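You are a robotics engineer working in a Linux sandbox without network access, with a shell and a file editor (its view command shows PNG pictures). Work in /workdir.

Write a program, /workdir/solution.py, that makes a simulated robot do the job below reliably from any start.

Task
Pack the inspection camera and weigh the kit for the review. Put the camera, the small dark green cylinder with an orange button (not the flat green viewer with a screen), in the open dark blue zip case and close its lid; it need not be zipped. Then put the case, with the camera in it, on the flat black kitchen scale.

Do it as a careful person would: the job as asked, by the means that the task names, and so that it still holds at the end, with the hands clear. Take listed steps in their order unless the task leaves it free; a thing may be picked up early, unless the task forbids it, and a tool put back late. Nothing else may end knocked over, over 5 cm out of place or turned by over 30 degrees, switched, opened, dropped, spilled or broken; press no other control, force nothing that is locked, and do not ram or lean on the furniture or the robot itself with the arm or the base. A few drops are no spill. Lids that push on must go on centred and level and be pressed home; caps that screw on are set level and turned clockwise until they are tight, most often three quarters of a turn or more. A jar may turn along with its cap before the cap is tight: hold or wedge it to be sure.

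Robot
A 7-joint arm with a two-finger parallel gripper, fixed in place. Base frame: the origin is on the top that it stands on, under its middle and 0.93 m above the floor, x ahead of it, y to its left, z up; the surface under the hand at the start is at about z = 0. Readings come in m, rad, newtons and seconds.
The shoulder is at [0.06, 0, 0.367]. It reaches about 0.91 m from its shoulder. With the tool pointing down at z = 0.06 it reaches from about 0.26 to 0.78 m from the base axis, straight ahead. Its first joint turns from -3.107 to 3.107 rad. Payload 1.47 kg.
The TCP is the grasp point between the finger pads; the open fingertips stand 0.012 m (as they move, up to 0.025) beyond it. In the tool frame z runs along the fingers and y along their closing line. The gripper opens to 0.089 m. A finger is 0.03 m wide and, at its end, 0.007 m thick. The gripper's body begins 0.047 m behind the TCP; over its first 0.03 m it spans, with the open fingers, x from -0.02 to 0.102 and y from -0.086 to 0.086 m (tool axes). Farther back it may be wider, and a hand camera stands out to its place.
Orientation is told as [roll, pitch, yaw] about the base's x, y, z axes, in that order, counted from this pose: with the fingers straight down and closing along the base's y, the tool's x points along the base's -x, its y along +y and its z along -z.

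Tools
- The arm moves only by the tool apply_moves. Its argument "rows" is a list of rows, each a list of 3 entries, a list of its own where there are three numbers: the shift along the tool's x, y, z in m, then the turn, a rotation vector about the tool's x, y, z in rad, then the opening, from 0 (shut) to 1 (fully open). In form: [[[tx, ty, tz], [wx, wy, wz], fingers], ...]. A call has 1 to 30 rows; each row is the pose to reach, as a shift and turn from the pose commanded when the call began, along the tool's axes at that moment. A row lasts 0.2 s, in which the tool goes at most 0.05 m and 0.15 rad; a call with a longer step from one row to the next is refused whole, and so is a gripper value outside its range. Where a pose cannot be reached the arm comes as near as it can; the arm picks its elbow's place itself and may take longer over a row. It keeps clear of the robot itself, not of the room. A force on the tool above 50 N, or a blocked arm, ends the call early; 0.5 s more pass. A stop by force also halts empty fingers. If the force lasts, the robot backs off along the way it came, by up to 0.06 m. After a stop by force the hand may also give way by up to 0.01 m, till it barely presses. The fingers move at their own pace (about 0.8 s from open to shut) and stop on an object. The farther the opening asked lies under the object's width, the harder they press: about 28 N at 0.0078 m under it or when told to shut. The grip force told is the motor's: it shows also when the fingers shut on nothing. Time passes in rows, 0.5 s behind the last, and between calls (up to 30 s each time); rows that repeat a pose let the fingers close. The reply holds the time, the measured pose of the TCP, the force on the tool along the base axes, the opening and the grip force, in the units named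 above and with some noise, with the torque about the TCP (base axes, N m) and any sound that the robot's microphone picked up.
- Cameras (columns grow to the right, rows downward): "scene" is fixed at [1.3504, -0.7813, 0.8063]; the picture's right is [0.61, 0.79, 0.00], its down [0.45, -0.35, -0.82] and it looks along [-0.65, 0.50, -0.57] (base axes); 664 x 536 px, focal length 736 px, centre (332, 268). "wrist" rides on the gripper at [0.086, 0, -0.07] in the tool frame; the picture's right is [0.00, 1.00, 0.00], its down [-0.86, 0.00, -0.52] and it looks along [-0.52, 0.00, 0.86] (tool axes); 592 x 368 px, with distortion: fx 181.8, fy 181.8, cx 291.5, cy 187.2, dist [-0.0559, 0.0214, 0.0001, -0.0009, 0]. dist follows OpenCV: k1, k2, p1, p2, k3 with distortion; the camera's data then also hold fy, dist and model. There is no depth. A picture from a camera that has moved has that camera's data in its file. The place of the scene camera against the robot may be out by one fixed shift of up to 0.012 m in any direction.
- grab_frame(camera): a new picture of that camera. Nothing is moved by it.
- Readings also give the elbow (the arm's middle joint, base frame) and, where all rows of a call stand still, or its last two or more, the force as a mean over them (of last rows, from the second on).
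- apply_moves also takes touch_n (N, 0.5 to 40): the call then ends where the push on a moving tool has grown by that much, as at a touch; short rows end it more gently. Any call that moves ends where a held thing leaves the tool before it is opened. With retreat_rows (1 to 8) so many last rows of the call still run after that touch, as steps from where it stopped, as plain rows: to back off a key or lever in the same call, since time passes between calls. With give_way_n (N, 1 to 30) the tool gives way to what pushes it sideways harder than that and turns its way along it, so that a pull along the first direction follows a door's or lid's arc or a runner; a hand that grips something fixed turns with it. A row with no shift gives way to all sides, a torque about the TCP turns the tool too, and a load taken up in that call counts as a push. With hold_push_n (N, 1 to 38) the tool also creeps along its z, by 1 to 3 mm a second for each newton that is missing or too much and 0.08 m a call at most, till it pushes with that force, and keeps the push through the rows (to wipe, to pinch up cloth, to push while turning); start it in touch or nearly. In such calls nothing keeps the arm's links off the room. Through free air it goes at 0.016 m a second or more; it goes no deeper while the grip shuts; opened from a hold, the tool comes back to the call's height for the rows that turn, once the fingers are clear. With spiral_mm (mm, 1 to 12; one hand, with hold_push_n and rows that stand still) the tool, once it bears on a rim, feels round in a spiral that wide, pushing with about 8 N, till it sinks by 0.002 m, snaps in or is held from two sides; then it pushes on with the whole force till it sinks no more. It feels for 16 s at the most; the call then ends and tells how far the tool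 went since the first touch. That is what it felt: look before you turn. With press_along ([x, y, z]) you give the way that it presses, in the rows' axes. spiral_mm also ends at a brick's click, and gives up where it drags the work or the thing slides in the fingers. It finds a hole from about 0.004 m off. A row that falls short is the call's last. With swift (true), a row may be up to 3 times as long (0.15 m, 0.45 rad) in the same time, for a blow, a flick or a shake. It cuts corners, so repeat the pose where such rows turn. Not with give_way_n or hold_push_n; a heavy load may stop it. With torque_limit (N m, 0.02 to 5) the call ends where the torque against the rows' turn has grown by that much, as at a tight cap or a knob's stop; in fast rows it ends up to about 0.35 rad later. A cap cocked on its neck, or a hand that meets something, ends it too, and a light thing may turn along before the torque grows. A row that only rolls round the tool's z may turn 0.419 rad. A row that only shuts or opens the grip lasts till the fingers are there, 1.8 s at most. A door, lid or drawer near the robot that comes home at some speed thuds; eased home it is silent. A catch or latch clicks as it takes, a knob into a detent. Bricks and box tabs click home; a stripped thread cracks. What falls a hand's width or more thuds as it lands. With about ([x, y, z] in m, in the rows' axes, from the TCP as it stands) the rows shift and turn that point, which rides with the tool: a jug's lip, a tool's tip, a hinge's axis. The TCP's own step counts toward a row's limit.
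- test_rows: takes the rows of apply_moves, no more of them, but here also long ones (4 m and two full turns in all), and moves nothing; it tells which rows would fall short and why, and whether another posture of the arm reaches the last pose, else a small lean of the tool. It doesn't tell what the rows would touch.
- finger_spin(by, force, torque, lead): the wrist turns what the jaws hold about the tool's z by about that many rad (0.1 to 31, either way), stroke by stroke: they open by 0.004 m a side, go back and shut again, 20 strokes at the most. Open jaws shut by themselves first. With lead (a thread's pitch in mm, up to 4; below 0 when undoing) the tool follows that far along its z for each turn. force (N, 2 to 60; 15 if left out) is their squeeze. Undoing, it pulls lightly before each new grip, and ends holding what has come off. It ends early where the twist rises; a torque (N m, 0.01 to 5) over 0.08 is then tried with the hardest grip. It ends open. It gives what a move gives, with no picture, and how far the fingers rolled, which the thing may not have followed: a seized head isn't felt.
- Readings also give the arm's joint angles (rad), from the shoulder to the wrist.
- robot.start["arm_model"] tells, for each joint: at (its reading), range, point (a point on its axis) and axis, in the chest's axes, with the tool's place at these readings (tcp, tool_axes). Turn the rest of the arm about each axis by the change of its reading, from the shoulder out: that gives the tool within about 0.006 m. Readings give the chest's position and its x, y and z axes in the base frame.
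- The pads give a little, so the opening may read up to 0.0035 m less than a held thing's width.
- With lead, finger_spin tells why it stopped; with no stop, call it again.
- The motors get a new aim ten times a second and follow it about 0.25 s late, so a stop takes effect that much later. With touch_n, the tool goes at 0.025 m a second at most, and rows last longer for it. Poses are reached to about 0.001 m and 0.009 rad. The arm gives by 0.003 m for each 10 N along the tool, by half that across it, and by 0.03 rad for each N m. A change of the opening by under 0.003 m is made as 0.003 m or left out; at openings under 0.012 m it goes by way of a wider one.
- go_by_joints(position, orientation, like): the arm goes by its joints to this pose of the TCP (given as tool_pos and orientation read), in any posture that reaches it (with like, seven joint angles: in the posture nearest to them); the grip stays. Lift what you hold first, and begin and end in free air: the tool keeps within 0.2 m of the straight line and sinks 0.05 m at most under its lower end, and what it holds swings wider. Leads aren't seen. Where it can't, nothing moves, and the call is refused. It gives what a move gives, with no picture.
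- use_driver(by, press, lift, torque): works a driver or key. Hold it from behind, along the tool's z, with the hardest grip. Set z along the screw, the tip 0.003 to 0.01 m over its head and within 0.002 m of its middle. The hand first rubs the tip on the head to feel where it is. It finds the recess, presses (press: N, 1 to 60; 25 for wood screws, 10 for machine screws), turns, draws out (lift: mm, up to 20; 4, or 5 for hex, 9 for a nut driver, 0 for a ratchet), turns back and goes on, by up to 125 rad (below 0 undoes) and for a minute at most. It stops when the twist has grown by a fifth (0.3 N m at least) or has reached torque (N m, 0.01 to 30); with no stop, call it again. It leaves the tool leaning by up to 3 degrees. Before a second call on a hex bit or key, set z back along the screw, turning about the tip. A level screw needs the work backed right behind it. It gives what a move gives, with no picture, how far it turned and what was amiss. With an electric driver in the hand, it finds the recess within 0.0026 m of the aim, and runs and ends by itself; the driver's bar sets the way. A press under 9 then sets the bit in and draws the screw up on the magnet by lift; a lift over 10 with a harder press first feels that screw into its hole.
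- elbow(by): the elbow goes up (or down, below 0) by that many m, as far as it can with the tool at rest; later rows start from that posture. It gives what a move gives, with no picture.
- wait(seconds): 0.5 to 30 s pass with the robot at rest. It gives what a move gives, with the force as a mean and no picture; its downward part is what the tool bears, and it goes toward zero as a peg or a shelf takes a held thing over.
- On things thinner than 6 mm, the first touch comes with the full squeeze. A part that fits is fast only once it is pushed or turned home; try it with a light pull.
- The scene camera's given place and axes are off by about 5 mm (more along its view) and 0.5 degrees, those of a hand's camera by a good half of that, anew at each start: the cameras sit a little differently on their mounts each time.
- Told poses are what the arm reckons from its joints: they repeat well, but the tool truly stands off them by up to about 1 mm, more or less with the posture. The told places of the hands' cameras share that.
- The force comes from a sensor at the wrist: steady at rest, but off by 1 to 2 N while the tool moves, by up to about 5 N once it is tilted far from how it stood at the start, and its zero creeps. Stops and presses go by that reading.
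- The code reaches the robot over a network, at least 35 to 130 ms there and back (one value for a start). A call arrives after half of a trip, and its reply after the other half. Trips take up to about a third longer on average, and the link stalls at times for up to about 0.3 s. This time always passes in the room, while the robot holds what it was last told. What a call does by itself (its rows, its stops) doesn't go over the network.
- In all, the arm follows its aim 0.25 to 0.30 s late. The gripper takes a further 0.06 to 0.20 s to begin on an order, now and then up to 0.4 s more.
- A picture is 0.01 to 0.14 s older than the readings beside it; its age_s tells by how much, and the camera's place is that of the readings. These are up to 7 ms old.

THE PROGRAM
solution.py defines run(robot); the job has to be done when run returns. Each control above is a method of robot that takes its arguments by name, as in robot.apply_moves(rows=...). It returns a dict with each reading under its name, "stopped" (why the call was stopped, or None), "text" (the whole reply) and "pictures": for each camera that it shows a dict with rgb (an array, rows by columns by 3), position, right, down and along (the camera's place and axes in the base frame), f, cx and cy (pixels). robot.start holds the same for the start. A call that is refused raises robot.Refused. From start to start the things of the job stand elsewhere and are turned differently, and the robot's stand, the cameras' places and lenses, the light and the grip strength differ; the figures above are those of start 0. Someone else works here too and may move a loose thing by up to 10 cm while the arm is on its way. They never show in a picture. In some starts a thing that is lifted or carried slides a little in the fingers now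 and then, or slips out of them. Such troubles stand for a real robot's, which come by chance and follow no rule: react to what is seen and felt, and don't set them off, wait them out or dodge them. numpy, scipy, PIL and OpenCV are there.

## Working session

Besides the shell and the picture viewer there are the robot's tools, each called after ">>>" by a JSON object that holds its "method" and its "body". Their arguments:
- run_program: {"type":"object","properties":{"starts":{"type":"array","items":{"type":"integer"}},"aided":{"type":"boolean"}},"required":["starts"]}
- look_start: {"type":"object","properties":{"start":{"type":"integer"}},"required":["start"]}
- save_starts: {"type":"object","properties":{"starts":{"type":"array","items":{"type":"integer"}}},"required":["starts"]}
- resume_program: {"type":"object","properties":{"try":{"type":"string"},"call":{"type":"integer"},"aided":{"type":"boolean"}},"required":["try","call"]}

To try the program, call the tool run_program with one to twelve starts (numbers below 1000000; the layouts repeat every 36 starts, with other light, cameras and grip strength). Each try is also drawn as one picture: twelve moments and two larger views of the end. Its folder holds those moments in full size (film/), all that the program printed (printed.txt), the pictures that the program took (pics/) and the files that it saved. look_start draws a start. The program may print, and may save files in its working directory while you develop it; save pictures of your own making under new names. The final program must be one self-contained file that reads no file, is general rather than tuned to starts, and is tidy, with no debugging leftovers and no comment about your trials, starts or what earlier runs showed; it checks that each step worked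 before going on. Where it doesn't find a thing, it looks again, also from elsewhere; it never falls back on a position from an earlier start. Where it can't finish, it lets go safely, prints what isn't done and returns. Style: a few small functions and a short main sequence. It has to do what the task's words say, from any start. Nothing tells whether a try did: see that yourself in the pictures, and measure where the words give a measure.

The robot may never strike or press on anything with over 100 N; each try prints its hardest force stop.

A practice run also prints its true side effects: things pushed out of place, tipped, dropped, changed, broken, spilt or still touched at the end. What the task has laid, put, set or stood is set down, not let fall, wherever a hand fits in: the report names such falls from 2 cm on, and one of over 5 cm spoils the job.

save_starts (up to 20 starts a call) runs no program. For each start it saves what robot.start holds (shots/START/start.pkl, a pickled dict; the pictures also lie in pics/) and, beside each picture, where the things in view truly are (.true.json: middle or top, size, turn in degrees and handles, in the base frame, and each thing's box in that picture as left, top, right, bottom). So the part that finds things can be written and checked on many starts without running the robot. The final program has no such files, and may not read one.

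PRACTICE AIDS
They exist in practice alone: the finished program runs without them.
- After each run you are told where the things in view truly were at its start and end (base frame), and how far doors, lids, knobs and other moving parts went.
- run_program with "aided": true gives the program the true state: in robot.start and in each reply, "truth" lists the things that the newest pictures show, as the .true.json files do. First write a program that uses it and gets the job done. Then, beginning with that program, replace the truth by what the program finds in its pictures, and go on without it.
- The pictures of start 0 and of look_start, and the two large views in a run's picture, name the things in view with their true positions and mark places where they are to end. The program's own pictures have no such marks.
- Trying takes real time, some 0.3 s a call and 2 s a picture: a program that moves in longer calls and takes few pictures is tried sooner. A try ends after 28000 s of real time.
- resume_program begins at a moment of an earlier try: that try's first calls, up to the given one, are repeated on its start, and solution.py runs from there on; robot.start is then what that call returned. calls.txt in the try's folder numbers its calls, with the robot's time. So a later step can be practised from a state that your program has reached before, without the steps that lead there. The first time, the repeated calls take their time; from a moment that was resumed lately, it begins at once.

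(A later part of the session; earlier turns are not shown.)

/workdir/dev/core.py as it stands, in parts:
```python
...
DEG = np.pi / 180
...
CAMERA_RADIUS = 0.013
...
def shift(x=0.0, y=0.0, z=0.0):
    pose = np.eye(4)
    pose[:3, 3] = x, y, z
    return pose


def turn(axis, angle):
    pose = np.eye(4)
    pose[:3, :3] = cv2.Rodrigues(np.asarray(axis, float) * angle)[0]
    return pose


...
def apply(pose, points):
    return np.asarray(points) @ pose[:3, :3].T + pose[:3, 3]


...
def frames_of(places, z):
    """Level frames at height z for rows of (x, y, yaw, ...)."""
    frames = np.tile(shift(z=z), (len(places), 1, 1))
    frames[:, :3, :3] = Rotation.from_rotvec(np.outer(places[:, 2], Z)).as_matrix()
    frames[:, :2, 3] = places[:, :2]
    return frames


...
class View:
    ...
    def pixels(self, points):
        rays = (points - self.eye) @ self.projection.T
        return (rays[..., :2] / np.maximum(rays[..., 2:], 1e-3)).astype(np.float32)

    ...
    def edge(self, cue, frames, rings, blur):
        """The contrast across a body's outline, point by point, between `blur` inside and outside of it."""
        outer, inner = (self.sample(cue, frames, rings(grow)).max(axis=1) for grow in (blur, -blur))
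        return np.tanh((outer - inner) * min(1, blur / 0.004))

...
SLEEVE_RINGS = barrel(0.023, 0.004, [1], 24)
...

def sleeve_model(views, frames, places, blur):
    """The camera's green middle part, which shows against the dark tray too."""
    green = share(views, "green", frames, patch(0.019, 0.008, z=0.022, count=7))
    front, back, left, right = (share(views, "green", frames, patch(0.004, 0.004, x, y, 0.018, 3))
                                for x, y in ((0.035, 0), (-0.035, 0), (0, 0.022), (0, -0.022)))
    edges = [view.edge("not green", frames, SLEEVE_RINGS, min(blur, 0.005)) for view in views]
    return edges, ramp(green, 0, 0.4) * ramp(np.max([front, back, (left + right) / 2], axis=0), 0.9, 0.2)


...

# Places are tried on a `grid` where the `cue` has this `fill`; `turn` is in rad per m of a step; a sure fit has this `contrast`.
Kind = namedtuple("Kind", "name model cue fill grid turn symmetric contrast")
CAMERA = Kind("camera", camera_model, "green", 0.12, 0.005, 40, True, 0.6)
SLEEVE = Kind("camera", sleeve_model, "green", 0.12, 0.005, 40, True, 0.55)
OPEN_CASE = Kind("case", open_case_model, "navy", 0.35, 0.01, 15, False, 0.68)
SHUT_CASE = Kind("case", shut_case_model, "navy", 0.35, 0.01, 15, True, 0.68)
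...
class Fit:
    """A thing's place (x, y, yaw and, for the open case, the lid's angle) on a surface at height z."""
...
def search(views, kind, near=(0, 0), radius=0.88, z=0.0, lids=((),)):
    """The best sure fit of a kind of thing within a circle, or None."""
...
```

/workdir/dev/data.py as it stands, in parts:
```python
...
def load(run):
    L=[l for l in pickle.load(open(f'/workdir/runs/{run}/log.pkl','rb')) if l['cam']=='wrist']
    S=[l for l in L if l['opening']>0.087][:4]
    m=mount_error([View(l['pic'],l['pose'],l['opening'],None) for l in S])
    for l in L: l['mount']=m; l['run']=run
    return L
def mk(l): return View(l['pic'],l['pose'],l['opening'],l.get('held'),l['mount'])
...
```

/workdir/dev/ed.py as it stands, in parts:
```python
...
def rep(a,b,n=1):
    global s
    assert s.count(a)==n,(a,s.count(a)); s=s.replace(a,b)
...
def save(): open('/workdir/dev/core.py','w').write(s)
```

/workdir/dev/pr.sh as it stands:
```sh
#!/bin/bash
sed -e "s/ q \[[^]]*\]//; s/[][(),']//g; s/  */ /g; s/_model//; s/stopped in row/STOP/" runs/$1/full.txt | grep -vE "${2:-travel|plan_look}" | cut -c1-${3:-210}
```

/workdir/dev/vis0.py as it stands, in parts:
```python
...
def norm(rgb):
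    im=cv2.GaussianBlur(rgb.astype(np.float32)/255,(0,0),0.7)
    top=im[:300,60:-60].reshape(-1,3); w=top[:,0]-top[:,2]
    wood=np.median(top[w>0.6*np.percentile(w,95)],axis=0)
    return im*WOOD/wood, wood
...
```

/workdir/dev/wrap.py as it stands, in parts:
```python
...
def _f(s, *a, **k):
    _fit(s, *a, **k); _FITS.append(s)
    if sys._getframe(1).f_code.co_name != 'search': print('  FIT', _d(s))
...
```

>>> {"method": "resume_program", "body": {"try": "017_start96", "call": 29, "aided": true}}

```text
start 96: the program ran to its end; ended at 816 s after 432 calls; force stops 0; side effects: none; picture: runs/021_start96/film.png
truly, at the start (base frame, m): inspection camera middle [0.36, 0.093, 0.013], turned -37.0 degrees; zip case middle [0.734, -0.033, 0.01], turned -40.0 degrees; zip case lid middle [0.678, 0.014, 0.052], turned to 115.0 degrees (shut 0.0, open 178.0); kitchen scale middle [0.649, -0.365, 0.009], turned -1.0 degrees; cradle lead middle [0.448, -0.11, 0.003]; cradle plug middle [0.438, -0.183, 0.011], turned 135.0 degrees; charging cradle middle [0.544, -0.141, 0.014], turned -45.0 degrees; lid pocket cord middle [0.652, -0.024, 0.054]; lid pocket cord middle [0.66, -0.014, 0.054]; viewer power button middle [0.3, -0.006, 0.019], slid to -0.0 (shut 0.0, open 0.002); power bank middle [0.492, -0.237, 0.011], turned 135.0 degrees; lid pocket cord middle [0.668, -0.004, 0.054]; viewer still button middle [0.279, -0.026, 0.019], slid to -0.0 (shut 0.0, open 0.002); camera light button middle [0.36, 0.093, 0.026], slid to -0.0 (shut 0.0, open 0.002); lid pocket cord middle [0.678, 0.008, 0.054]; camera power button middle [0.346, 0.104, 0.026], slid to -0.0 (shut 0.0, open 0.002)
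truly, at the end (base frame, m): inspection camera middle [0.718, -0.091, 0.029], turned 133.0 degrees; zip case middle [0.734, -0.032, 0.01], turned -39.0 degrees; zip case lid middle [0.676, 0.016, 0.05], turned to 118.9 degrees (shut 0.0, open 178.0); kitchen scale middle [0.649, -0.365, 0.009], turned -1.0 degrees; camera light button middle [0.712, -0.083, 0.037], slid to -0.0 (shut 0.0, open 0.002); camera power button middle [0.72, -0.069, 0.031], slid to -0.0 (shut 0.0, open 0.002); case zip middle [0.737, -0.105, 0.018], slid to 0.0 (shut 0.104, open 0.0); lid pocket cord middle [0.65, -0.022, 0.052]; lid pocket cord middle [0.658, -0.012, 0.052]; user guide leaflet middle [0.767, -0.167, 0.001], its own corners [[0.681, -0.177, 0.0], [0.691, -0.188, 0.001], [0.795, -0.094, 0.0], [0.785, -0.083, 0.0]], 57% lying open; lid pocket cord middle [0.666, -0.002, 0.052]; lid pocket cord middle [0.676, 0.01, 0.052]; charging cradle middle [0.544, -0.141, 0.014], turned -45.0 degrees; camera box inner flap middle [0.79, -0.291, 0.047], turned to 93.0 degrees (shut 0.0, open 150.0); camera box dust flap middle [0.81, -0.304, 0.092], turned to 88.8 degrees (shut 0.0, open 140.0); specification leaflet middle [0.857, -0.06, 0.001], its own corners [[0.772, -0.066, 0.0], [0.781, -0.077, 0.001], [0.889, 0.012, 0.001], [0.879, 0.024, 0.001]], 57% lying open
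truly, parts that move: zip case lid turns from 0 (shut) to 178 (open) degrees: 115 at the start, 115 to 118.9 on the way, 118.9 at the end; viewer power button slides from 0 (shut) to 2 (open) mm: -0 at the start, -0 to -0 on the way, -0 at the end; viewer still button slides from 0 (shut) to 2 (open) mm: -0 at the start, -0 to -0 on the way, -0 at the end; camera light button slides from 0 (shut) to 2 (open) mm: -0 at the start, -0 to -0 on the way, -0 at the end; camera power button slides from 0 (shut) to 2 (open) mm: -0 at the start, -0 to -0 on the way, -0 at the end; stick tip section slides from 0 (shut) to 218 (open) mm: 0 at the start, 0 to 0 on the way, 0 at the end; camera box dust flap turns from 0 (shut) to 140 (open) degrees: 88.8 at the start, 88.8 to 88.8 on the way, 88.8 at the end; camera box inner flap turns from 0 (shut) to 150 (open) degrees: 93 at the start, 93 to 93 on the way, 93 at the end
Trouble: the camera, the case or the scale is not to be seen.
Trouble: the camera, the case or the scale is not to be seen.
Trouble: the camera, the case or the scale is not to be seen.
Trouble: the camera, the case or the scale is not to be seen.
Trouble: the camera, the case or the scale is not to be seen.
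Trouble: the camera, the case or the scale is not to be seen.
Trouble: the camera is no longer where it was.
Trouble: the camera, the case or the scale is not to be seen.
Trouble: the camera, the case or the scale is not to be seen.
Trouble: the camera is no longer where it was.
Trouble: the place is out of reach.
Trouble: the camera is no longer where it was.
Not done: the camera is not in the case; the lid is not shut; the case is not on the scale
```

```bash
cd /workdir; ls runs | tail -3; ls runs/021_start96 runs/021_start96/pics | head -30; bash dev/pr.sh 021_start96 | head -70
```

```text
020_start107
020_start99
021_start96
runs/021_start96:
calls.txt
film
film.png
full.txt
log.pkl
pics
printed.txt
solution.py

runs/021_start96/pics:
048_wrist.json
048_wrist.png
053_wrist.json
053_wrist.png
058_wrist.json
058_wrist.png
063_wrist.json
063_wrist.png
069_wrist.json
069_wrist.png
074_wrist.json
074_wrist.png
079_wrist.json
079_wrist.png
083_wrist.json
083_wrist.png
088_wrist.json
088_wrist.png
097_wrist.json
56.6 _run_module_as_main/_run_code/move 0.6491 -0.0539 0.1346 0.01 0.35 -2.26 F -0.5 0.3 -0.9 open 0.026 
57.6 _run_module_as_main/_run_code/jaws 0.649 -0.0541 0.1347 0.01 0.34 -2.26 F -0.6 0.2 -0.5 open 0.032 
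59.2 _run_module_as_main/_run_code 0.6489 -0.0541 0.1347 0.01 0.34 -2.26 F -0.4 0.1 -0.6 open 0.032 
60.0 _run_module_as_main/_run_code/move 0.649 -0.0541 0.136 0.01 0.35 -2.26 F -0.3 -0.1 -0.4 open 0.032 
61.3 survey/look_at/jaws 0.6489 -0.0542 0.1358 0.01 0.34 -2.26 F -0.4 0.0 -0.4 open 0.0888 
 PIC 0 survey/look_at camera 0.718 -0.091 0.029 133.0 p case 0.734 -0.032 0.01 -39.0 se lid 0.676 0.016 0.05 118.9 scale 0.649 -0.365 0.009 -1.0
 PIC 1 survey/look_at camera 0.718 -0.091 0.029 133.0 p case 0.734 -0.032 0.01 -39.0 se lid 0.676 0.016 0.05 118.9 scale 0.649 -0.365 0.009 -1.0
 PIC 2 survey/look_at camera 0.718 -0.091 0.029 133.0 p case 0.734 -0.032 0.01 -39.0 se lid 0.676 0.016 0.05 118.9 scale 0.649 -0.365 0.009 -1.0
 PIC 3 survey/look_at camera 0.718 -0.091 0.029 133.0 p case 0.734 -0.032 0.01 -39.0 se lid 0.676 0.016 0.05 118.9 scale 0.649 -0.365 0.009 -1.0
 SEARCH scale scale 0.6496 -0.364 -1. z0.0 c=0.94 col=0.91 seen=2.19 | next 2.0s
 SEARCH open_case open_case 0.735 -0.0325 320.7 118.5 z0.0 c=0.91 col=0.78 seen=2.42 | next open_case 0.7306 0.012 54.2 124.5 z0.0 c=0.51 col=0.66 seen=2.57 5.6s
 NOTE scale 0.6496 -0.364 -1. z0.0 c=0.94 col=0.91 seen=2.19
 NOTE open_case 0.735 -0.0325 320.7 118.5 z0.0 c=0.91 col=0.78 seen=2.42
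 SEARCH sleeve None | next sleeve 0.7155 -0.0966 76.5 z0.005 c=0.51 col=0.95 seen=4.00 0.2s
 SEARCH camera None | next camera 0.3053 0.0111 132.9 z0.0 c=0.55 col=0.98 seen=1.00 1.8s
90.8 survey/look_at/jaws 0.5945 0.0726 0.1909 -0.01 0.52 2.62 F -0.1 0.7 0.7 open 0.0888 
 PIC 4 survey/look_at camera 0.718 -0.091 0.029 133.0 p case 0.734 -0.032 0.01 -39.0 se lid 0.676 0.016 0.05 118.9 scale 0.649 -0.365 0.009 -1.0
 PIC 5 survey/look_at camera 0.718 -0.091 0.029 133.0 p case 0.734 -0.032 0.01 -39.0 se lid 0.676 0.016 0.05 118.9 scale 0.649 -0.365 0.009 -1.0
 PIC 6 survey/look_at camera 0.718 -0.091 0.029 133.0 p case 0.734 -0.032 0.01 -39.0 se lid 0.676 0.016 0.05 118.9 scale 0.649 -0.365 0.009 -1.0
 PIC 7 survey/look_at camera 0.718 -0.091 0.029 133.0 p case 0.734 -0.032 0.01 -39.0 se lid 0.676 0.016 0.05 118.9 scale 0.649 -0.365 0.009 -1.0
 PIC 8 survey/look_at camera 0.718 -0.091 0.029 133.0 p case 0.734 -0.032 0.01 -39.0 se lid 0.676 0.016 0.05 118.9 scale 0.649 -0.365 0.009 -1.0
 SEARCH scale scale 0.6496 -0.3651 -1. z0.0 c=0.96 col=0.93 seen=4.54 | next 4.6s
 SEARCH open_case open_case 0.7348 -0.032 320.8 118.1 z0.0 c=0.92 col=0.78 seen=4.42 | next open_case 0.7295 0.0109 55.7 122.7 z0.0 c=0.49 col=0.66 seen=4.38 11.7s
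 NOTE scale 0.6496 -0.3651 -1. z0.0 c=0.96 col=0.93 seen=4.54
 NOTE open_case 0.7348 -0.032 320.8 118.1 z0.0 c=0.92 col=0.78 seen=4.42
 SEARCH sleeve None | next sleeve 0.7241 -0.0961 94.2 z0.005 c=0.40 col=0.91 seen=7.00 0.5s
 SEARCH camera None | next camera 0.3061 0.0102 133.4 z0.0 c=0.49 col=0.89 seen=5.88 5.4s
Trouble: the camera the case or the scale is not to be seen.
132.7 recover/back_off/let_go/jaws 0.351 0.3102 0.2399 -0. -0. -1.57 F 0.1 0.0 0.0 open 0.0888 
134.2 recover/back_off/let_go/move 0.3505 0.3098 0.28 0. -0. -1.57 F -0.1 0.3 0.0 open 0.0888 
135.0 recover/back_off/let_go/move 0.3513 0.3097 0.3099 -0. 0. -1.57 F 0.1 0.4 0.0 open 0.0888 
135.8 survey/look_at/jaws 0.3512 0.3093 0.3098 -0. 0. -1.57 F 0.1 0.3 -0.1 open 0.0888 
 PIC 9 survey/look_at camera 0.718 -0.091 0.029 133.0 p case 0.734 -0.032 0.01 -39.0 se lid 0.676 0.016 0.05 118.9 scale 0.649 -0.365 0.009 -1.0
 PIC 10 survey/look_at camera 0.718 -0.091 0.029 133.0 p case 0.734 -0.032 0.01 -39.0 se lid 0.676 0.016 0.05 118.9 scale 0.649 -0.365 0.009 -1.0
 PIC 11 survey/look_at camera 0.718 -0.091 0.029 133.0 p case 0.734 -0.032 0.01 -39.0 se lid 0.676 0.016 0.05 118.9 scale 0.649 -0.365 0.009 -1.0
 PIC 12 survey/look_at camera 0.718 -0.091 0.029 133.0 p case 0.734 -0.032 0.01 -39.0 se lid 0.676 0.016 0.05 118.9 scale 0.649 -0.365 0.009 -1.0
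 SEARCH scale scale 0.6496 -0.3647 359.2 z0.0 c=0.95 col=0.89 seen=3.04 | next 1.6s
 SEARCH open_case open_case 0.7338 -0.0322 320.5 117.4 z0.0 c=0.91 col=0.78 seen=2.27 | next open_case 0.7305 0.0123 52.4 125.7 z0.0 c=0.57 col=0.67 seen=2.23 5.7s
 NOTE scale 0.6496 -0.3647 359.2 z0.0 c=0.95 col=0.89 seen=3.04
 NOTE open_case 0.7338 -0.0322 320.5 117.4 z0.0 c=0.91 col=0.78 seen=2.27
 SEARCH sleeve None | next sleeve 0.7263 -0.0883 51.4 z0.005 c=0.51 col=0.91 seen=4.00 0.2s
 SEARCH camera None | next camera 0.3978 0.3263 62. z0.0 c=0.51 col=0.86 seen=0.59 1.6s
162.2 survey/look_at/jaws 0.6089 0.0398 0.1904 -0. 0.53 2.62 F -0.1 0.6 1.0 open 0.0888 
 PIC 13 survey/look_at camera 0.718 -0.091 0.029 133.0 p case 0.734 -0.032 0.01 -39.0 se lid 0.676 0.016 0.05 118.9 scale 0.649 -0.365 0.009 -1.0
 PIC 14 survey/look_at camera 0.718 -0.091 0.029 133.0 p case 0.734 -0.032 0.01 -39.0 se lid 0.676 0.016 0.05 118.9 scale 0.649 -0.365 0.009 -1.0
 PIC 15 survey/look_at camera 0.718 -0.091 0.029 133.0 p case 0.734 -0.032 0.01 -39.0 se lid 0.676 0.016 0.05 118.9 scale 0.649 -0.365 0.009 -1.0
 PIC 16 survey/look_at camera 0.718 -0.091 0.029 133.0 p case 0.734 -0.032 0.01 -39.0 se lid 0.676 0.016 0.05 118.9 scale 0.649 -0.365 0.009 -1.0
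 PIC 17 survey/look_at camera 0.718 -0.091 0.029 133.0 p case 0.734 -0.032 0.01 -39.0 se lid 0.676 0.016 0.05 118.9 scale 0.649 -0.365 0.009 -1.0
 SEARCH scale scale 0.6498 -0.3651 -0.9 z0.0 c=0.96 col=0.92 seen=5.38 | next 4.1s
 SEARCH open_case open_case 0.7348 -0.0317 321.1 118.1 z0.0 c=0.92 col=0.76 seen=4.29 | next open_case 0.7309 0.0114 52.4 125.7 z0.0 c=0.53 col=0.66 seen=4.11 10.2s
 NOTE scale 0.6498 -0.3651 -0.9 z0.0 c=0.96 col=0.92 seen=5.38
 NOTE open_case 0.7348 -0.0317 321.1 118.1 z0.0 c=0.92 col=0.76 seen=4.29
 SEARCH sleeve None | next sleeve 0.7259 -0.0883 51.2 z0.005 c=0.41 col=0.94 seen=7.00 0.4s
 SEARCH camera None | next camera 0.3142 0.0027 99.9 z0.0 c=0.48 col=0.75 seen=5.89 4.4s
Trouble: the camera the case or the scale is not to be seen.
203.4 recover/back_off/let_go/jaws 0.3485 0.3113 0.2402 0. 0. -1.57 F 0.2 0.0 0.0 open 0.0888 
205.0 recover/back_off/let_go/move 0.3487 0.3106 0.2803 0. 0. -1.57 F 0.4 0.2 0.2 open 0.0888 
205.8 recover/back_off/let_go/move 0.3485 0.3108 0.3096 0. -0. -1.57 F -0.5 0.2 -0.3 open 0.0888 
206.6 survey/look_at/jaws 0.3486 0.3108 0.3094 -0. -0. -1.57 F 0.1 0.3 -0.1 open 0.0888 
 PIC 18 survey/look_at camera 0.718 -0.091 0.029 133.0 p case 0.734 -0.032 0.01 -39.0 se lid 0.676 0.016 0.05 118.9 scale 0.649 -0.365 0.009 -1.0
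 PIC 19 survey/look_at camera 0.718 -0.091 0.029 133.0 p case 0.734 -0.032 0.01 -39.0 se lid 0.676 0.016 0.05 118.9 scale 0.649 -0.365 0.009 -1.0
 PIC 20 survey/look_at camera 0.718 -0.091 0.029 133.0 p case 0.734 -0.032 0.01 -39.0 se lid 0.676 0.016 0.05 118.9 scale 0.649 -0.365 0.009 -1.0
 PIC 21 survey/look_at camera 0.718 -0.091 0.029 133.0 p case 0.734 -0.032 0.01 -39.0 se lid 0.676 0.016 0.05 118.9 scale 0.649 -0.365 0.009 -1.0
 SEARCH scale scale 0.6498 -0.3647 359.3 z0.0 c=0.95 col=0.91 seen=3.04 | next 1.2s
 SEARCH open_case open_case 0.7341 -0.032 320.8 117.6 z0.0 c=0.92 col=0.77 seen=2.25 | next open_case 0.7306 0.0123 52.4 126. z0.0 c=0.56 col=0.69 seen=2.23 5.1s
 NOTE scale 0.6498 -0.3647 359.3 z0.0 c=0.95 col=0.91 seen=3.04
 NOTE open_case 0.7341 -0.032 320.8 117.6 z0.0 c=0.92 col=0.77 seen=2.25
 SEARCH sleeve None | next sleeve 0.7255 -0.088 51.8 z0.005 c=0.53 col=0.95 seen=4.00 0.2s
 SEARCH camera None | next camera 0.3056 0.0109 135. z0.0 c=0.55 col=1.00 seen=1.00 1.3s
231.8 survey/look_at/jaws 0.6091 0.0406 0.1905 0. 0.52 2.62 F 0.0 0.4 0.9 open 0.0888 
```

View /workdir/runs/021_start96/film.png

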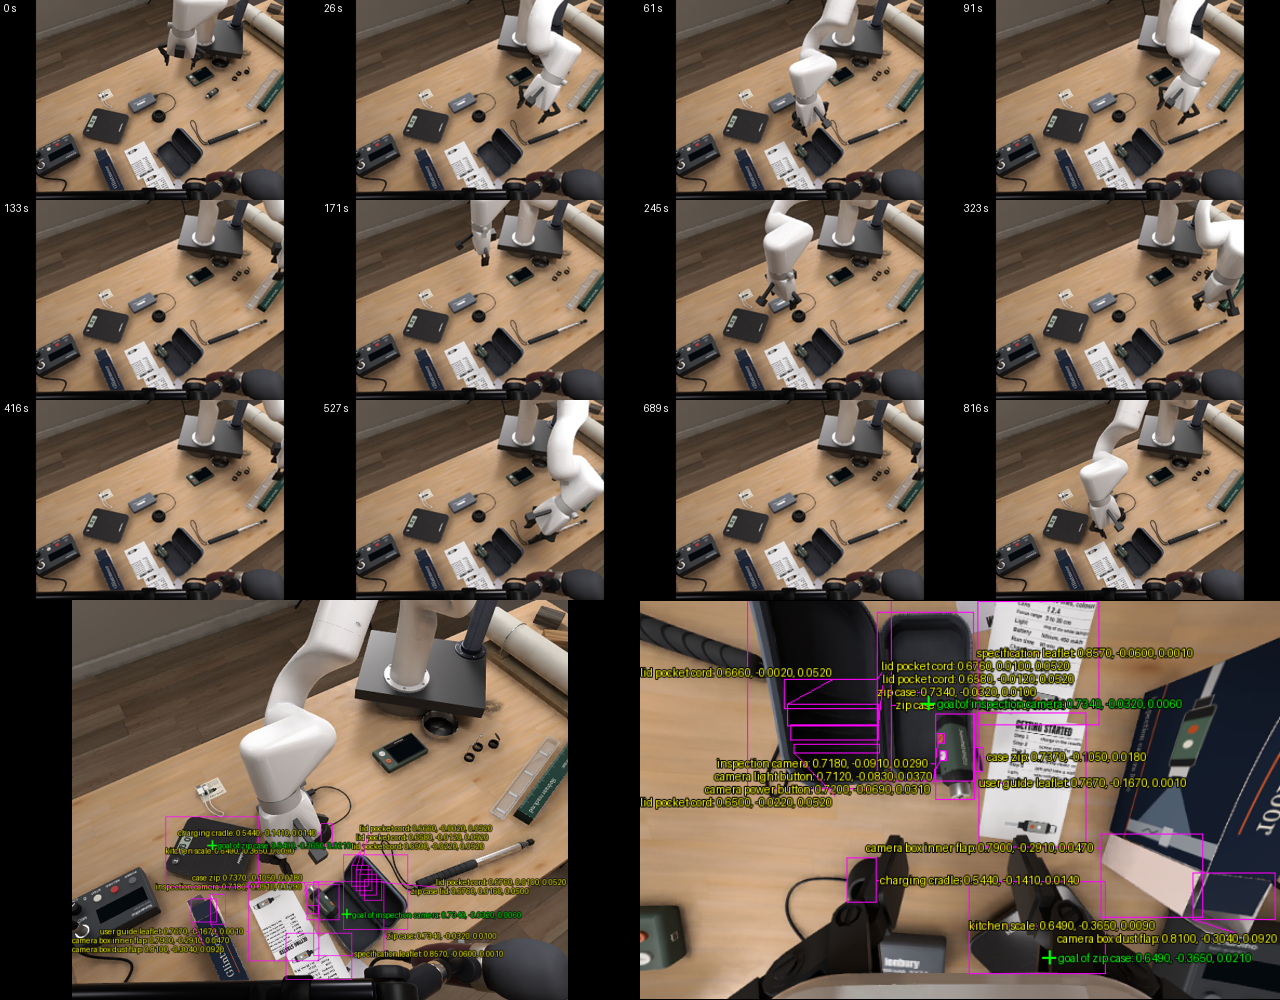

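```bash
cd /workdir/dev; cat data.py; cat ed.py; cat t20.py | head -50; grep -n "NOTE camera" ../runs/021_start96/full.txt
```

```text
import sys,pickle,glob; sys.path.insert(0,'/workdir/dev')
from core import *
np.set_printoptions(suppress=True,precision=2,linewidth=200)
def load(run):
    L=[l for l in pickle.load(open(f'/workdir/runs/{run}/log.pkl','rb')) if l['cam']=='wrist']
    S=[l for l in L if l['opening']>0.087][:4]
    m=mount_error([View(l['pic'],l['pose'],l['opening'],None) for l in S])
    for l in L: l['mount']=m; l['run']=run
    return L
def mk(l): return View(l['pic'],l['pose'],l['opening'],l.get('held'),l['mount'])
def tp(l,n):
    x=l['known'][n]; return np.array([*x['centre'][:2],x['yaw']*DEG])
def draw(v,items,S=1.5):
    im=(np.clip(v.rgb[...,::-1],0,1)**0.8*255).astype('u1'); im[np.isnan(v.cues['warm'])]//=2; im[np.isnan(v.cues['warm']),0]+=100
    im=cv2.resize(im,None,fx=S,fy=S,interpolation=cv2.INTER_CUBIC)
    for cue,F,R in items:
        e=v.edge(cue,F[None],R,0.004)[0]
        for ring in (v.pixels(apply(F,R(0)))+.5)*S:
            for p,q in zip(np.clip(ring,-9999,9999),e): cv2.circle(im,tuple(p.astype(int)),2,(255,255,255) if np.isnan(q) else (0,int(255*max(q,0)),int(255*(1-max(q,0)))),-1)
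    return im
s=open('/workdir/dev/core.py').read()
def rep(a,b,n=1):
    global s
    assert s.count(a)==n,(a,s.count(a)); s=s.replace(a,b)
def between(a,b,new):
    global s
    i=s.index(a); j=s.index(b,i); s=s[:i]+new+s[j:]
def save(): open('/workdir/dev/core.py','w').write(s)
from data import *
import core,time
F=[]; _f=Fit.__init__
def f(s,*a,**k): _f(s,*a,**k); F.append(s)
Fit.__init__=f
L=load('017_start91'); c=np.array([0.356,0.023]); out=[]
for k,l in enumerate(L):
    if k>5 and l['tag']=='survey/look_at' and L[k-1]['tag']!='survey/look_at':
        V=[mk(l) for l in L[k:k+4]]; F.clear(); t=time.time(); b=search(V,CAMERA); t=time.time()-t
        o=max([x for x in F if np.hypot(*(x.place[:2]-c))>0.03],key=lambda x:x.score,default=None)
        out.append(f"{np.hypot(*(b.place[:2]-c))*1000:.0f}mm {b.contrast:.2f}*{b.colour:.2f}/"+(f"{o.score:.2f}{'!' if o.sure else ''}" if o else '-')+f' {t:.1f}s')
print(out)
410:  NOTE camera [0.3927 0.3269] [-12.9] z0.0 c=0.64 col=0.86 seen=0.46
577:  NOTE camera [ 0.7294 -0.09  ] [47.1] z0.0 c=0.60 col=0.92 seen=2.43
586:  NOTE camera [ 0.7256 -0.0892] [47.7] z0.0 c=0.63 col=1.00 seen=1.00
622:  NOTE camera [0.3092 0.0067] [135.9] z0.0 c=0.63 col=1.00 seen=0.88
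656:  NOTE camera [ 0.7297 -0.0905] [51.] z0.0 c=0.60 col=0.91 seen=2.48
665:  NOTE camera [ 0.7254 -0.0892] [49.3] z0.0 c=0.62 col=1.00 seen=1.00
```

```bash
cd /workdir/dev; cat > t21.py <<'E'
from data import *
import core,time
F=[]; _f=Fit.__init__
def f(s,*a,**k): _f(s,*a,**k); F.append(s)
Fit.__init__=f
L=load('021_start96'); c=np.array([0.734,-0.032])
for k in (0,9,18):
    V=[mk(l) for l in L[k:k+4]]
    for kind in (SLEEVE,CAMERA):
      for z in (0,0.005,0.01,0.015,0.02,0.025):
        F.clear(); t=time.time(); b=search(V,kind,c,0.11,z); t=time.time()-t
        o=max(F,key=lambda x:x.score)
        print(k,kind.model.__name__,z,np.round(o.place[:2],4).tolist(),round(o.place[2]/DEG),f"{o.contrast:.2f} {o.colour:.2f} {o.seen:.1f} {t:.1f}s")
ims=[]
V=[mk(l) for l in L[0:4]]
for v in V:
    p=v.pixels(np.array([0.718,-0.091,0.029])).astype(int)
    im=(np.clip(v.rgb[...,::-1],0,1)**0.7*255).astype('u1'); im=cv2.copyMakeBorder(im,60,60,60,60,0)
    ims.append(cv2.resize(im[p[1]:p[1]+120,p[0]:p[0]+120],None,fx=3,fy=3,interpolation=cv2.INTER_CUBIC))
cv2.imwrite('/tmp/a.png',np.hstack(ims))
E
python3 t21.py
```

```text
0 sleeve_model 0 [0.7176, -0.0968] 18 0.47 0.94 4.0 0.3s
0 sleeve_model 0.005 [0.7156, -0.0965] 76 0.51 0.94 4.0 0.3s
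0 sleeve_model 0.01 [0.7143, -0.0956] 79 0.47 1.00 4.0 0.3s
0 sleeve_model 0.015 [0.7045, -0.0836] 152 0.53 1.00 4.0 0.3s
0 sleeve_model 0.02 [0.7034, -0.0817] 150 0.56 1.00 4.0 0.3s
0 sleeve_model 0.025 [0.7009, -0.0792] 147 0.50 1.00 4.0 0.3s
0 camera_model 0 [0.729, -0.0912] 54 0.37 0.91 4.0 0.5s
0 camera_model 0.005 [0.7109, -0.0897] -28 0.41 0.80 4.0 0.5s
0 camera_model 0.01 [0.7101, -0.0872] -26 0.41 0.94 4.0 0.5s
0 camera_model 0.015 [0.7057, -0.0839] 150 0.44 1.00 4.0 0.5s
0 camera_model 0.02 [0.7051, -0.0817] 149 0.45 1.00 4.0 0.6s
0 camera_model 0.025 [0.7045, -0.0807] -34 0.37 1.00 4.0 0.5s
9 sleeve_model 0 [0.7293, -0.0903] 47 0.59 0.90 4.0 0.3s
9 sleeve_model 0.005 [0.7263, -0.0882] 51 0.51 0.91 4.0 0.3s
9 sleeve_model 0.01 [0.7106, -0.0887] -26 0.47 1.00 4.0 0.3s
9 sleeve_model 0.015 [0.7274, -0.0861] 54 0.55 0.90 4.0 0.3s
9 sleeve_model 0.02 [0.729, -0.0831] 50 0.58 1.00 3.9 0.3s
9 sleeve_model 0.025 [0.7026, -0.0804] 149 0.52 1.00 4.0 0.3s
9 camera_model 0 [0.7276, -0.09] 51 0.42 0.96 4.0 0.5s
9 camera_model 0.005 [0.7071, -0.0867] 159 0.40 0.92 4.0 0.5s
9 camera_model 0.01 [0.7099, -0.0872] 156 0.39 1.00 4.0 0.5s
9 camera_model 0.015 [0.7088, -0.0862] 151 0.41 1.00 4.0 0.5s
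9 camera_model 0.02 [0.7281, -0.0836] 53 0.44 0.95 3.9 0.5s
9 camera_model 0.025 [0.7057, -0.0826] -33 0.38 1.00 4.0 0.5s
18 sleeve_model 0 [0.7276, -0.0895] 54 0.55 0.98 4.0 0.3s
18 sleeve_model 0.005 [0.7254, -0.0878] 52 0.54 0.96 4.0 0.3s
18 sleeve_model 0.01 [0.7103, -0.0887] 151 0.51 0.96 4.0 0.3s
18 sleeve_model 0.015 [0.7034, -0.0828] 155 0.50 1.00 4.0 0.3s
18 sleeve_model 0.02 [0.7024, -0.0817] 152 0.57 1.00 4.0 0.3s
18 sleeve_model 0.025 [0.7023, -0.0806] 150 0.51 1.00 4.0 0.3s
18 camera_model 0 [0.7277, -0.0892] 50 0.41 0.97 4.0 0.5s
18 camera_model 0.005 [0.707, -0.0865] -20 0.39 0.91 4.0 0.5s
18 camera_model 0.01 [0.7101, -0.0879] -28 0.42 0.98 4.0 0.5s
18 camera_model 0.015 [0.709, -0.0872] 148 0.42 1.00 4.0 0.5s
18 camera_model 0.02 [0.7074, -0.084] -28 0.43 1.00 4.0 0.6s
18 camera_model 0.025 [0.7013, -0.0798] 148 0.38 1.00 4.0 0.5s
```

View /tmp/a.png

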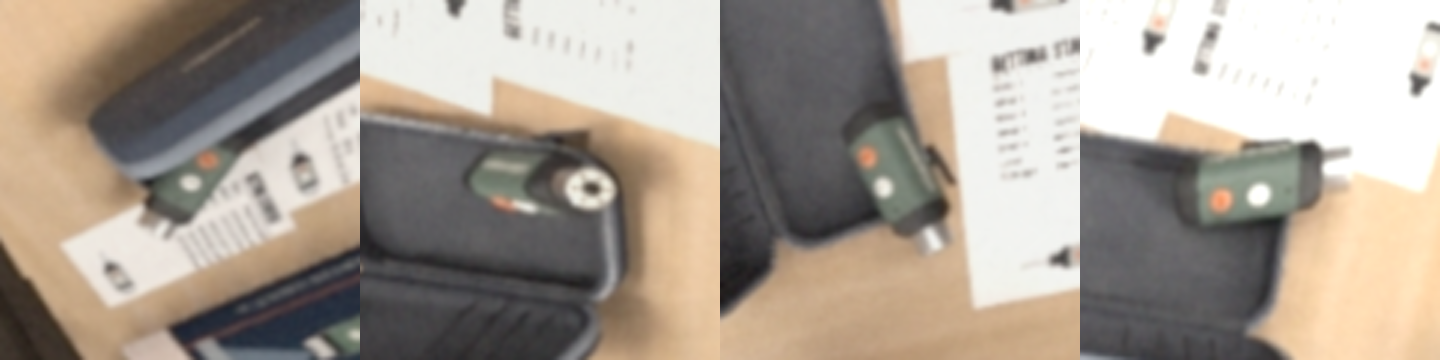

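```bash
cd /workdir; ls runs | tr '\n' ' '; echo; grep -H "slipped\|sliding" runs/*/printed.txt | sort | uniq -c; for r in $(grep -l "slipped" runs/*/full.txt); do echo $r; grep -B3 "^Trouble: the thing slipped" $r | cut -c1-200; done
```

```text
003_start0 004_start6 005_start0 005_start17 005_start21 005_start33 006_start0 006_start21 006_start33 007_start10 007_start33 008_start42 008_start46 009_start72 009_start73 009_start74 009_start75 009_start76 009_start77 010_start78 010_start79 010_start80 010_start81 010_start82 010_start83 010_start84 010_start85 011_start82 012_start82 013_start82 014_start117 014_start82 014_start86 014_start88 014_start89 015_start82 016_start117 016_start86 016_start87 016_start88 016_start89 017_start90 017_start91 017_start92 017_start93 017_start94 017_start95 017_start96 017_start97 017_start98 018_start91 019_start82 020_start100 020_start101 020_start102 020_start103 020_start104 020_start105 020_start106 020_start107 020_start99 021_start96 
      1 runs/008_start46/printed.txt:Trouble: the thing slipped out of the fingers.
      1 runs/009_start72/printed.txt:Trouble: the thing slipped out of the fingers.
      1 runs/014_start82/printed.txt:Trouble: the thing slipped out of the fingers.
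      1 runs/016_start88/printed.txt:Trouble: the case is sliding in the fingers.
      1 runs/016_start89/printed.txt:Trouble: the thing slipped out of the fingers.
      1 runs/018_start91/printed.txt:Trouble: the case is sliding in the fingers.
      1 runs/020_start103/printed.txt:Trouble: the thing slipped out of the fingers.
      1 runs/020_start105/printed.txt:Trouble: the case is sliding in the fingers.
runs/008_start46/full.txt
  PLAN plan_drop cost 0.00 best 0.00 tilt 0 [0]
48.5 pack/approach/travel/move [0.3868, 0.0647, 0.1345] [ 0.  -0.   2.5] F [0.1, 0.0, -0.4] open 0.0261 q [ 0.2 -0.  -0.   2.7  0.   0.4  0.8]  
50.3 pack/approach/travel/move [0.4414, 0.035, 0.1347] [-0.   -0.   -3.08] F [-0.4, 0.3, 0.0] open 0.0 q [ 0.1  0.1 -0.1  2.6  0.   0.5  0. ] stopped in row 7: the held thing left the tool; the comman
Trouble: the thing slipped out of the fingers.
runs/009_start72/full.txt
  PLAN plan_drop cost 8.68 best 8.68 tilt 10 [10]
47.6 pack/approach/travel/move [0.4052, 0.0484, 0.1356] [ 0.    0.18 -0.66] F [0.1, 0.0, -0.7] open 0.0261 q [ 0.1  0.1  0.   2.6  0.2  0.6 -2.6]  
49.1 pack/approach/travel/move [0.4663, 0.0152, 0.1347] [-0.01  0.16 -1.12] F [0.1, 0.2, -0.2] open 0.0 q [ 0.   0.2 -0.   2.4  0.3  0.6 -2.2] stopped in row 5: the held thing left the tool; the comma
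Trouble: the thing slipped out of the fingers.
runs/014_start82/full.txt
  PLAN plan_drop cost 0.00 best 0.00 tilt 0 [0]
87.9 pack/approach/travel/move [0.3102, 0.1243, 0.1351] [0.  0.  2.5] F [0.3, -0.2, -0.7] open 0.0261 q [ 0.5 -0.2 -0.   2.9 -0.   0.4  1.1]  
91.8 pack/approach/travel/move [0.4946, 0.0124, 0.1351] [ 0. -0. -2.] F [0.4, 0.0, -0.1] open 0.0 q [ 0.2  0.2 -0.2  2.4  0.1  0.5 -1.2] stopped in row 17: the held thing left the tool; the commanded 
Trouble: the thing slipped out of the fingers.
runs/016_start89/full.txt
  FIT open_case [ 0.6695 -0.1182] [ 52.5 115. ] z0.0 c=0.82 col=0.90 seen=0.40
54.9 _run_code/pack/move [0.674, -0.1193, 0.1134] [-0.    0.   -0.66] F [-0.2, 0.2, -0.2] open 0.026 q [-0.4  0.8  0.2  1.5 -0.2  0.8 -2.6]  
57.9 pack/lower/move [0.674, -0.1188, 0.062] [-0.    0.   -0.66] F [-0.2, 0.1, -0.3] open 0.0 q [-0.3  0.9  0.2  1.5 -0.2  0.8 -2.5] stopped in row 13: the held thing left the tool; the commanded pose
Trouble: the thing slipped out of the fingers.
runs/020_start103/full.txt
97.4 pack/approach/travel/move [0.4051, 0.1481, 0.1344] [ 0.    0.35 -0.92] F [-0.3, -0.1, -0.7] open 0.026 q [ 0.2  0.2  0.1  2.5  0.5  0.7 -2.4]  
100.8 pack/approach/travel/move [0.6181, -0.0522, 0.1354] [ 0.    0.35 -2.26] F [-0.6, 0.4, -0.7] open 0.026 q [ 0.   0.5 -0.2  2.   0.8  0.6 -1.7]  
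102.4 pack/approach/travel/move [0.7157, -0.0611, 0.1076] [ 0.    0.35 -2.26] F [-0.8, -0.3, -0.8] open 0.0 q [-0.   0.8 -0.2  1.5  0.7  0.7 -1.5] stopped in row 4: the held thing left the tool; the c
Trouble: the thing slipped out of the fingers.
```

```bash
cd /workdir/dev; cp core.py core_v4.py; python3 - <<'E'
from ed import *
rep('''

# Places are tried on a `grid` where the `cue` has this `fill`; `turn` is in rad per m of a step; a sure fit has this `contrast`.
''','''

def propped_model(views, frames, places, blur):
    """The camera at a slant, with one end on something."""
    angles, which = np.unique(places[:, 3], return_inverse=True)
    slants = np.array([shift(z=CAMERA_RADIUS) @ turn(Y, angle) @ shift(z=-CAMERA_RADIUS) for angle in angles])
    return sleeve_model(views, frames @ slants[which], places, blur)


# Places are tried on a `grid` where the `cue` has this `fill`; `turn` is in rad per m of a step of the fit;
# a sure fit has this `contrast`.
''')
rep('''OPEN_CASE = Kind(''','''PROPPED = Kind("camera", propped_model, "green", 0.12, 0.005, 40, False, 0.6)
OPEN_CASE = Kind(''')
save()
E
cat > t21.py <<'E'
from data import *
import core,time
F=[]; _f=Fit.__init__
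def f(s,*a,**k): _f(s,*a,**k); F.append(s)
Fit.__init__=f
L=load('021_start96'); c=np.array([0.718,-0.091])
for k,n in ((0,4),(9,4),(0,9)):
    V=[mk(l) for l in L[k:k+n]]
    for z in (0,0.006,0.011,0.016,0.021):
        F.clear(); t=time.time(); b=search(V,PROPPED,z=z,lids=[(20*DEG,)]); t=time.time()-t
        for G in ([x for x in F if np.hypot(*(x.place[:2]-c))<0.03],[x for x in F if np.hypot(*(x.place[:2]-c))>0.03]):
            o=max(G,key=lambda x:x.score,default=None)
            print(k,n,z,o and (np.round(o.place[:2],4).tolist(),np.round(o.place[2:]/DEG).tolist(),f"{o.contrast:.2f} {o.colour:.2f} {o.seen:.1f} {t:.1f}s"),end=' | ')
        print()
E
python3 t21.py
```

```text
0 4 0 ([0.7203, -0.0998], [205.0, 18.0], '0.51 0.96 4.0 1.7s') | 0 4 0 ([0.3052, 0.0081], [306.0, 36.0], '0.71 1.00 1.0 1.7s') | 
0 4 0.006 None | 0 4 0.006 ([0.307, 0.0111], [307.0, 37.0], '0.71 1.00 1.0 1.7s') | 
0 4 0.011 None | 0 4 0.011 ([0.3078, 0.0131], [309.0, 38.0], '0.70 1.00 1.0 1.7s') | 
0 4 0.016 ([0.7056, -0.0839], [159.0, 20.0], '0.55 1.00 4.0 1.7s') | 0 4 0.016 ([0.3094, 0.0158], [309.0, 39.0], '0.70 1.00 1.0 1.7s') | 
0 4 0.021 ([0.7025, -0.0812], [150.0, 1.0], '0.56 1.00 4.0 1.8s') | 0 4 0.021 ([0.3109, 0.0186], [309.0, 40.0], '0.70 1.00 1.0 1.8s') | 
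9 4 0 ([0.728, -0.0883], [231.0, 6.0], '0.57 1.00 4.0 1.6s') | 9 4 0 ([0.4008, 0.3283], [198.0, 7.0], '0.70 0.84 0.4 1.6s') | 
9 4 0.006 ([0.7253, -0.0897], [237.0, 41.0], '0.57 0.95 4.0 1.5s') | 9 4 0.006 ([0.3892, 0.3219], [-8.0, 30.0], '0.70 0.86 0.5 1.5s') | 
9 4 0.011 ([0.7073, -0.0858], [173.0, 26.0], '0.52 0.99 4.0 1.5s') | 9 4 0.011 ([0.3897, 0.3191], [345.0, 38.0], '0.70 0.86 0.5 1.5s') | 
9 4 0.016 ([0.7058, -0.083], [169.0, 17.0], '0.52 1.00 4.0 1.5s') | 9 4 0.016 ([0.4188, 0.3114], [200.0, 14.0], '0.72 0.83 0.4 1.5s') | 
9 4 0.021 ([0.7253, -0.0864], [50.0, 12.0], '0.56 0.93 4.0 1.4s') | 9 4 0.021 ([0.4239, 0.3055], [202.0, 14.0], '0.72 0.84 0.4 1.4s') | 
0 9 0 None | 0 9 0 ([0.3092, 0.0073], [299.0, 31.0], '0.64 0.89 5.8 4.5s') | 
0 9 0.006 ([0.7144, -0.0944], [233.0, 23.0], '0.39 0.36 7.0 4.2s') | 0 9 0.006 ([0.3092, 0.0113], [300.0, 35.0], '0.62 0.79 5.7 4.2s') | 
0 9 0.011 ([0.7078, -0.0856], [171.0, 28.0], '0.48 1.00 7.0 4.3s') | 0 9 0.011 ([0.6416, -0.4345], [186.0, -5.0], '0.41 0.79 4.3 4.3s') | 
0 9 0.016 ([0.7061, -0.0837], [164.0, 25.0], '0.49 1.00 6.9 4.3s') | 0 9 0.016 None | 
0 9 0.021 ([0.7038, -0.0809], [156.0, 5.0], '0.49 1.00 6.9 4.1s') | 0 9 0.021 None | 
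```

```bash
cd /workdir/dev; cat > t22.py <<'E'
from data import *
L=load('021_start96')
V=[mk(l) for l in L[0:4]]
print([x for x in L[3]['truth'] if 'camera' in x['name'] and 'box' not in x['name']])
rows=[[],[]]
def fr(x,y,yaw,t,z): return frames_of(np.array([[x,y,yaw*DEG]]),z)[0]@shift(z=CAMERA_RADIUS) @ turn(Y, t*DEG) @ shift(z=-CAMERA_RADIUS)
best=[]
for z in np.arange(0.008,0.024,0.003):
  for t in (-25,25):
    f=Fit(V,PROPPED,np.array([0.72,-0.088,55*DEG,t*DEG]),z,0.004); best.append(f); print(round(z,3),np.round(f.place[:2],4).tolist(),np.round(f.place[2:]/DEG),f'{f.contrast:.2f} {f.colour:.2f}')
f=max(best,key=lambda f:f.score); Fr=fr(*f.place[:2],*(f.place[2:]/DEG),f.z)
for v in V:
    p=v.pixels(np.array([0.718,-0.091,0.029])).astype(int)
    for k,im in enumerate([(np.clip(v.rgb[...,::-1],0,1)**0.7*255).astype('u1'), cv2.cvtColor(np.clip(128-np.nan_to_num(v.cues['not green'])*60,0,255).astype('u1'),cv2.COLOR_GRAY2BGR)]):
        im=cv2.copyMakeBorder(im,40,40,40,40,0)
        im=cv2.resize(im[p[1]:p[1]+80,p[0]:p[0]+80],None,fx=4,fy=4,interpolation=cv2.INTER_CUBIC)
        for q in v.pixels(apply(Fr,SLEEVE_RINGS(0)[0])): cv2.circle(im,tuple(((q-p+40.5)*4).astype(int)),2,(0,0,255),-1)
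        rows[k].append(im)
cv2.imwrite('/tmp/a.png',np.vstack([np.hstack(r) for r in rows]))
E
python3 t22.py
```

```text
[{'name': 'inspection camera', 'centre': [0.718, -0.091, 0.029], 'size': [0.026, 0.026, 0.078], 'yaw': 133.0, 'tilt': 71, 'foot_top_z': [-0.001, 0.059], 'handles': [[0.721, -0.086, 0.027]]}, {'name': 'camera power button', 'centre': [0.72, -0.069, 0.031], 'handles': [[0.719, -0.068, 0.032]], 'moves': 'slides', 'axis': [0.54, -0.58, -0.61], 'now': -0.0, 'shut_open': [0.0, 0.002]}, {'name': 'camera light button', 'centre': [0.712, -0.083, 0.037], 'handles': [[0.711, -0.082, 0.038]], 'moves': 'slides', 'axis': [0.54, -0.58, -0.61], 'now': -0.0, 'shut_open': [0.0, 0.002]}]
0.008 [0.7298, -0.0898] [ 73. -29.] 0.48 0.86
0.008 [0.7188, -0.0867] [68. 23.] 0.39 1.00
0.011 [0.7222, -0.0882] [ 48. -33.] 0.52 0.94
0.011 [0.7272, -0.0878] [50. -3.] 0.49 0.89
0.014 [0.7215, -0.0922] [ 44. -27.] 0.50 0.83
0.014 [0.7168, -0.0852] [66. 30.] 0.38 1.00
0.017 [0.7205, -0.0948] [ 46. -23.] 0.49 0.83
0.017 [0.7188, -0.085] [48. 24.] 0.43 1.00
0.02 [0.7202, -0.097] [ 46. -27.] 0.46 0.66
0.02 [0.726, -0.0837] [51.  3.] 0.52 0.94
0.023 [0.717, -0.0992] [ 48. -25.] 0.47 0.50
0.023 [0.723, -0.087] [44. 26.] 0.43 0.94
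```

View /tmp/a.png

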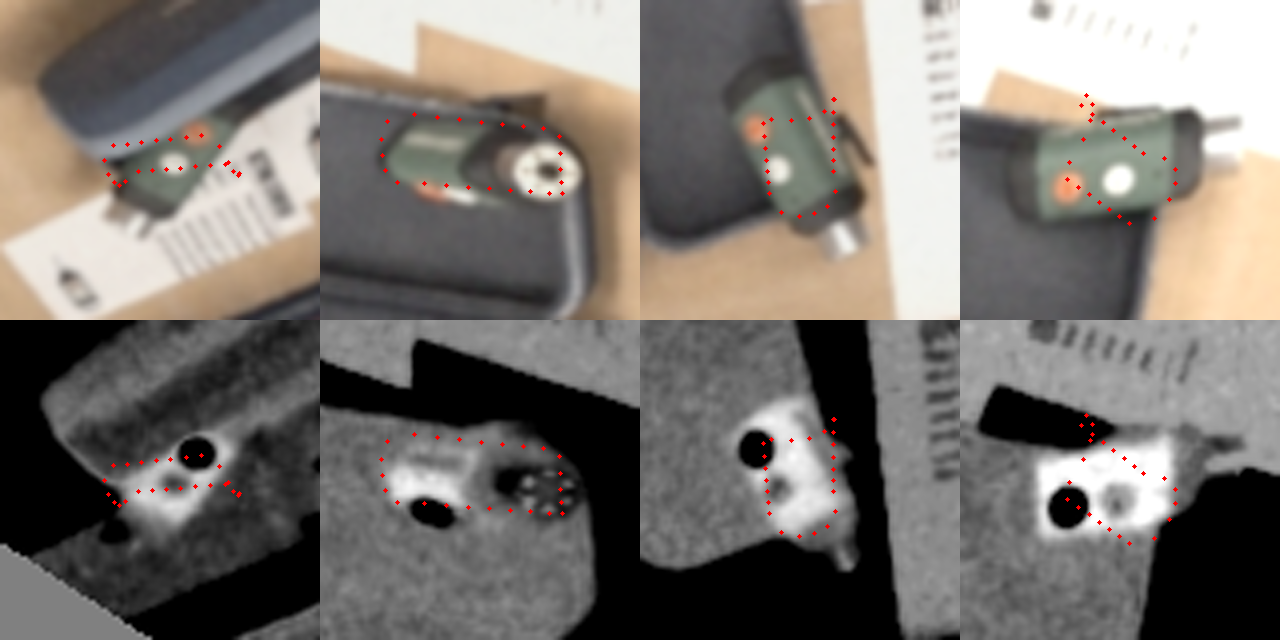

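```bash
cd /workdir/dev; python3 - <<'E'
from ed import *
rep('''def sleeve_model(views, frames, places, blur):''','''def facing(view, frames):
    """Frames of the camera, rolled about its axis till their tops face the eye."""
    axes = frames @ shift(z=CAMERA_RADIUS)
    side = np.cross(view.eye - axes[:, :3, 3], axes[:, :3, 0])
    axes[:, :3, 1] = side / np.linalg.norm(side, axis=1, keepdims=True)
    axes[:, :3, 2] = np.cross(axes[:, :3, 0], axes[:, :3, 1])
    return axes @ shift(z=-CAMERA_RADIUS)


def sleeve_model(views, frames, places, blur):''')
rep('view.edge("not green", frames, SLEEVE_RINGS','view.edge("not green", facing(view, frames), SLEEVE_RINGS')
save()
E
python3 t22.py | tail -12; python3 t21.py
```

```text
0.008 [0.7203, -0.097] [ 59. -20.] 0.53 0.69
0.008 [0.726, -0.0888] [53.  8.] 0.57 0.91
0.011 [0.72, -0.0962] [ 57. -25.] 0.56 0.83
0.011 [0.7252, -0.088] [52.  8.] 0.63 0.92
0.014 [0.7215, -0.0948] [ 41. -25.] 0.60 0.81
0.014 [0.7228, -0.0878] [46. 22.] 0.62 0.94
0.017 [0.721, -0.0932] [ 42. -26.] 0.56 0.84
0.017 [0.722, -0.0875] [44. 22.] 0.62 0.93
0.02 [0.721, -0.093] [ 44. -22.] 0.52 0.88
0.02 [0.7215, -0.087] [43. 24.] 0.55 0.95
0.023 [0.7208, -0.0922] [ 48. -25.] 0.48 0.89
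0.023 [0.7155, -0.081] [56. 24.] 0.58 1.00
0 4 0 ([0.7156, -0.0948], [326.0, 19.0], '0.55 1.00 4.0 1.9s') | 0 4 0 ([0.3138, 0.0019], [162.0, 41.0], '0.72 1.00 1.0 1.9s') | 
0 4 0.006 None | 0 4 0.006 ([0.3155, 0.005], [164.0, 40.0], '0.72 1.00 1.0 1.9s') | 
0 4 0.011 None | 0 4 0.011 ([0.3155, 0.0136], [355.0, -22.0], '0.70 1.00 1.0 1.9s') | 
0 4 0.016 ([0.722, -0.0875], [44.0, 21.0], '0.63 0.94 4.0 1.8s') | 0 4 0.016 ([0.3166, 0.0116], [158.0, 36.0], '0.68 1.00 1.0 1.8s') | 
0 4 0.021 None | 0 4 0.021 ([0.3184, 0.0183], [356.0, -23.0], '0.70 1.00 1.0 1.8s') | 
9 4 0 ([0.7208, -0.1016], [192.0, 24.0], '0.52 0.96 4.0 1.6s') | 9 4 0 ([0.3752, 0.3361], [349.0, 44.0], '0.73 0.86 0.4 1.6s') | 
9 4 0.006 ([0.728, -0.0903], [228.0, -0.0], '0.63 0.80 4.0 1.7s') | 9 4 0.006 ([0.3833, 0.3273], [1.0, 36.0], '0.74 0.86 0.4 1.7s') | 
9 4 0.011 ([0.7244, -0.0872], [50.0, 6.0], '0.68 0.94 4.0 1.7s') | 9 4 0.011 ([0.3898, 0.3213], [-11.0, 19.0], '0.66 0.86 0.4 1.7s') | 
9 4 0.016 ([0.7217, -0.0875], [48.0, 23.0], '0.68 0.92 4.0 1.6s') | 9 4 0.016 ([0.3958, 0.3144], [-4.0, 33.0], '0.74 0.86 0.4 1.6s') | 
9 4 0.021 ([0.7164, -0.0814], [61.0, 15.0], '0.61 1.00 4.0 1.6s') | 9 4 0.021 ([0.4016, 0.3088], [-4.0, 30.0], '0.74 0.86 0.4 1.6s') | 
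0 9 0 None | 0 9 0 ([0.3081, 0.0089], [111.0, -30.0], '0.71 0.96 5.8 4.8s') | 
0 9 0.006 ([0.7291, -0.0889], [67.0, 9.0], '0.47 0.87 7.0 4.8s') | 0 9 0.006 ([0.3086, 0.0142], [296.0, 29.0], '0.64 0.85 5.7 4.8s') | 
0 9 0.011 ([0.7236, -0.0886], [50.0, 22.0], '0.61 0.94 7.0 5.0s') | 0 9 0.011 ([0.6422, -0.4358], [174.0, 8.0], '0.51 0.88 4.5 5.0s') | 
0 9 0.016 ([0.7197, -0.0859], [49.0, 24.0], '0.62 0.93 7.0 4.8s') | 0 9 0.016 None | 
0 9 0.021 ([0.7167, -0.0809], [62.0, 12.0], '0.59 1.00 6.8 4.6s') | 0 9 0.021 None | 
```

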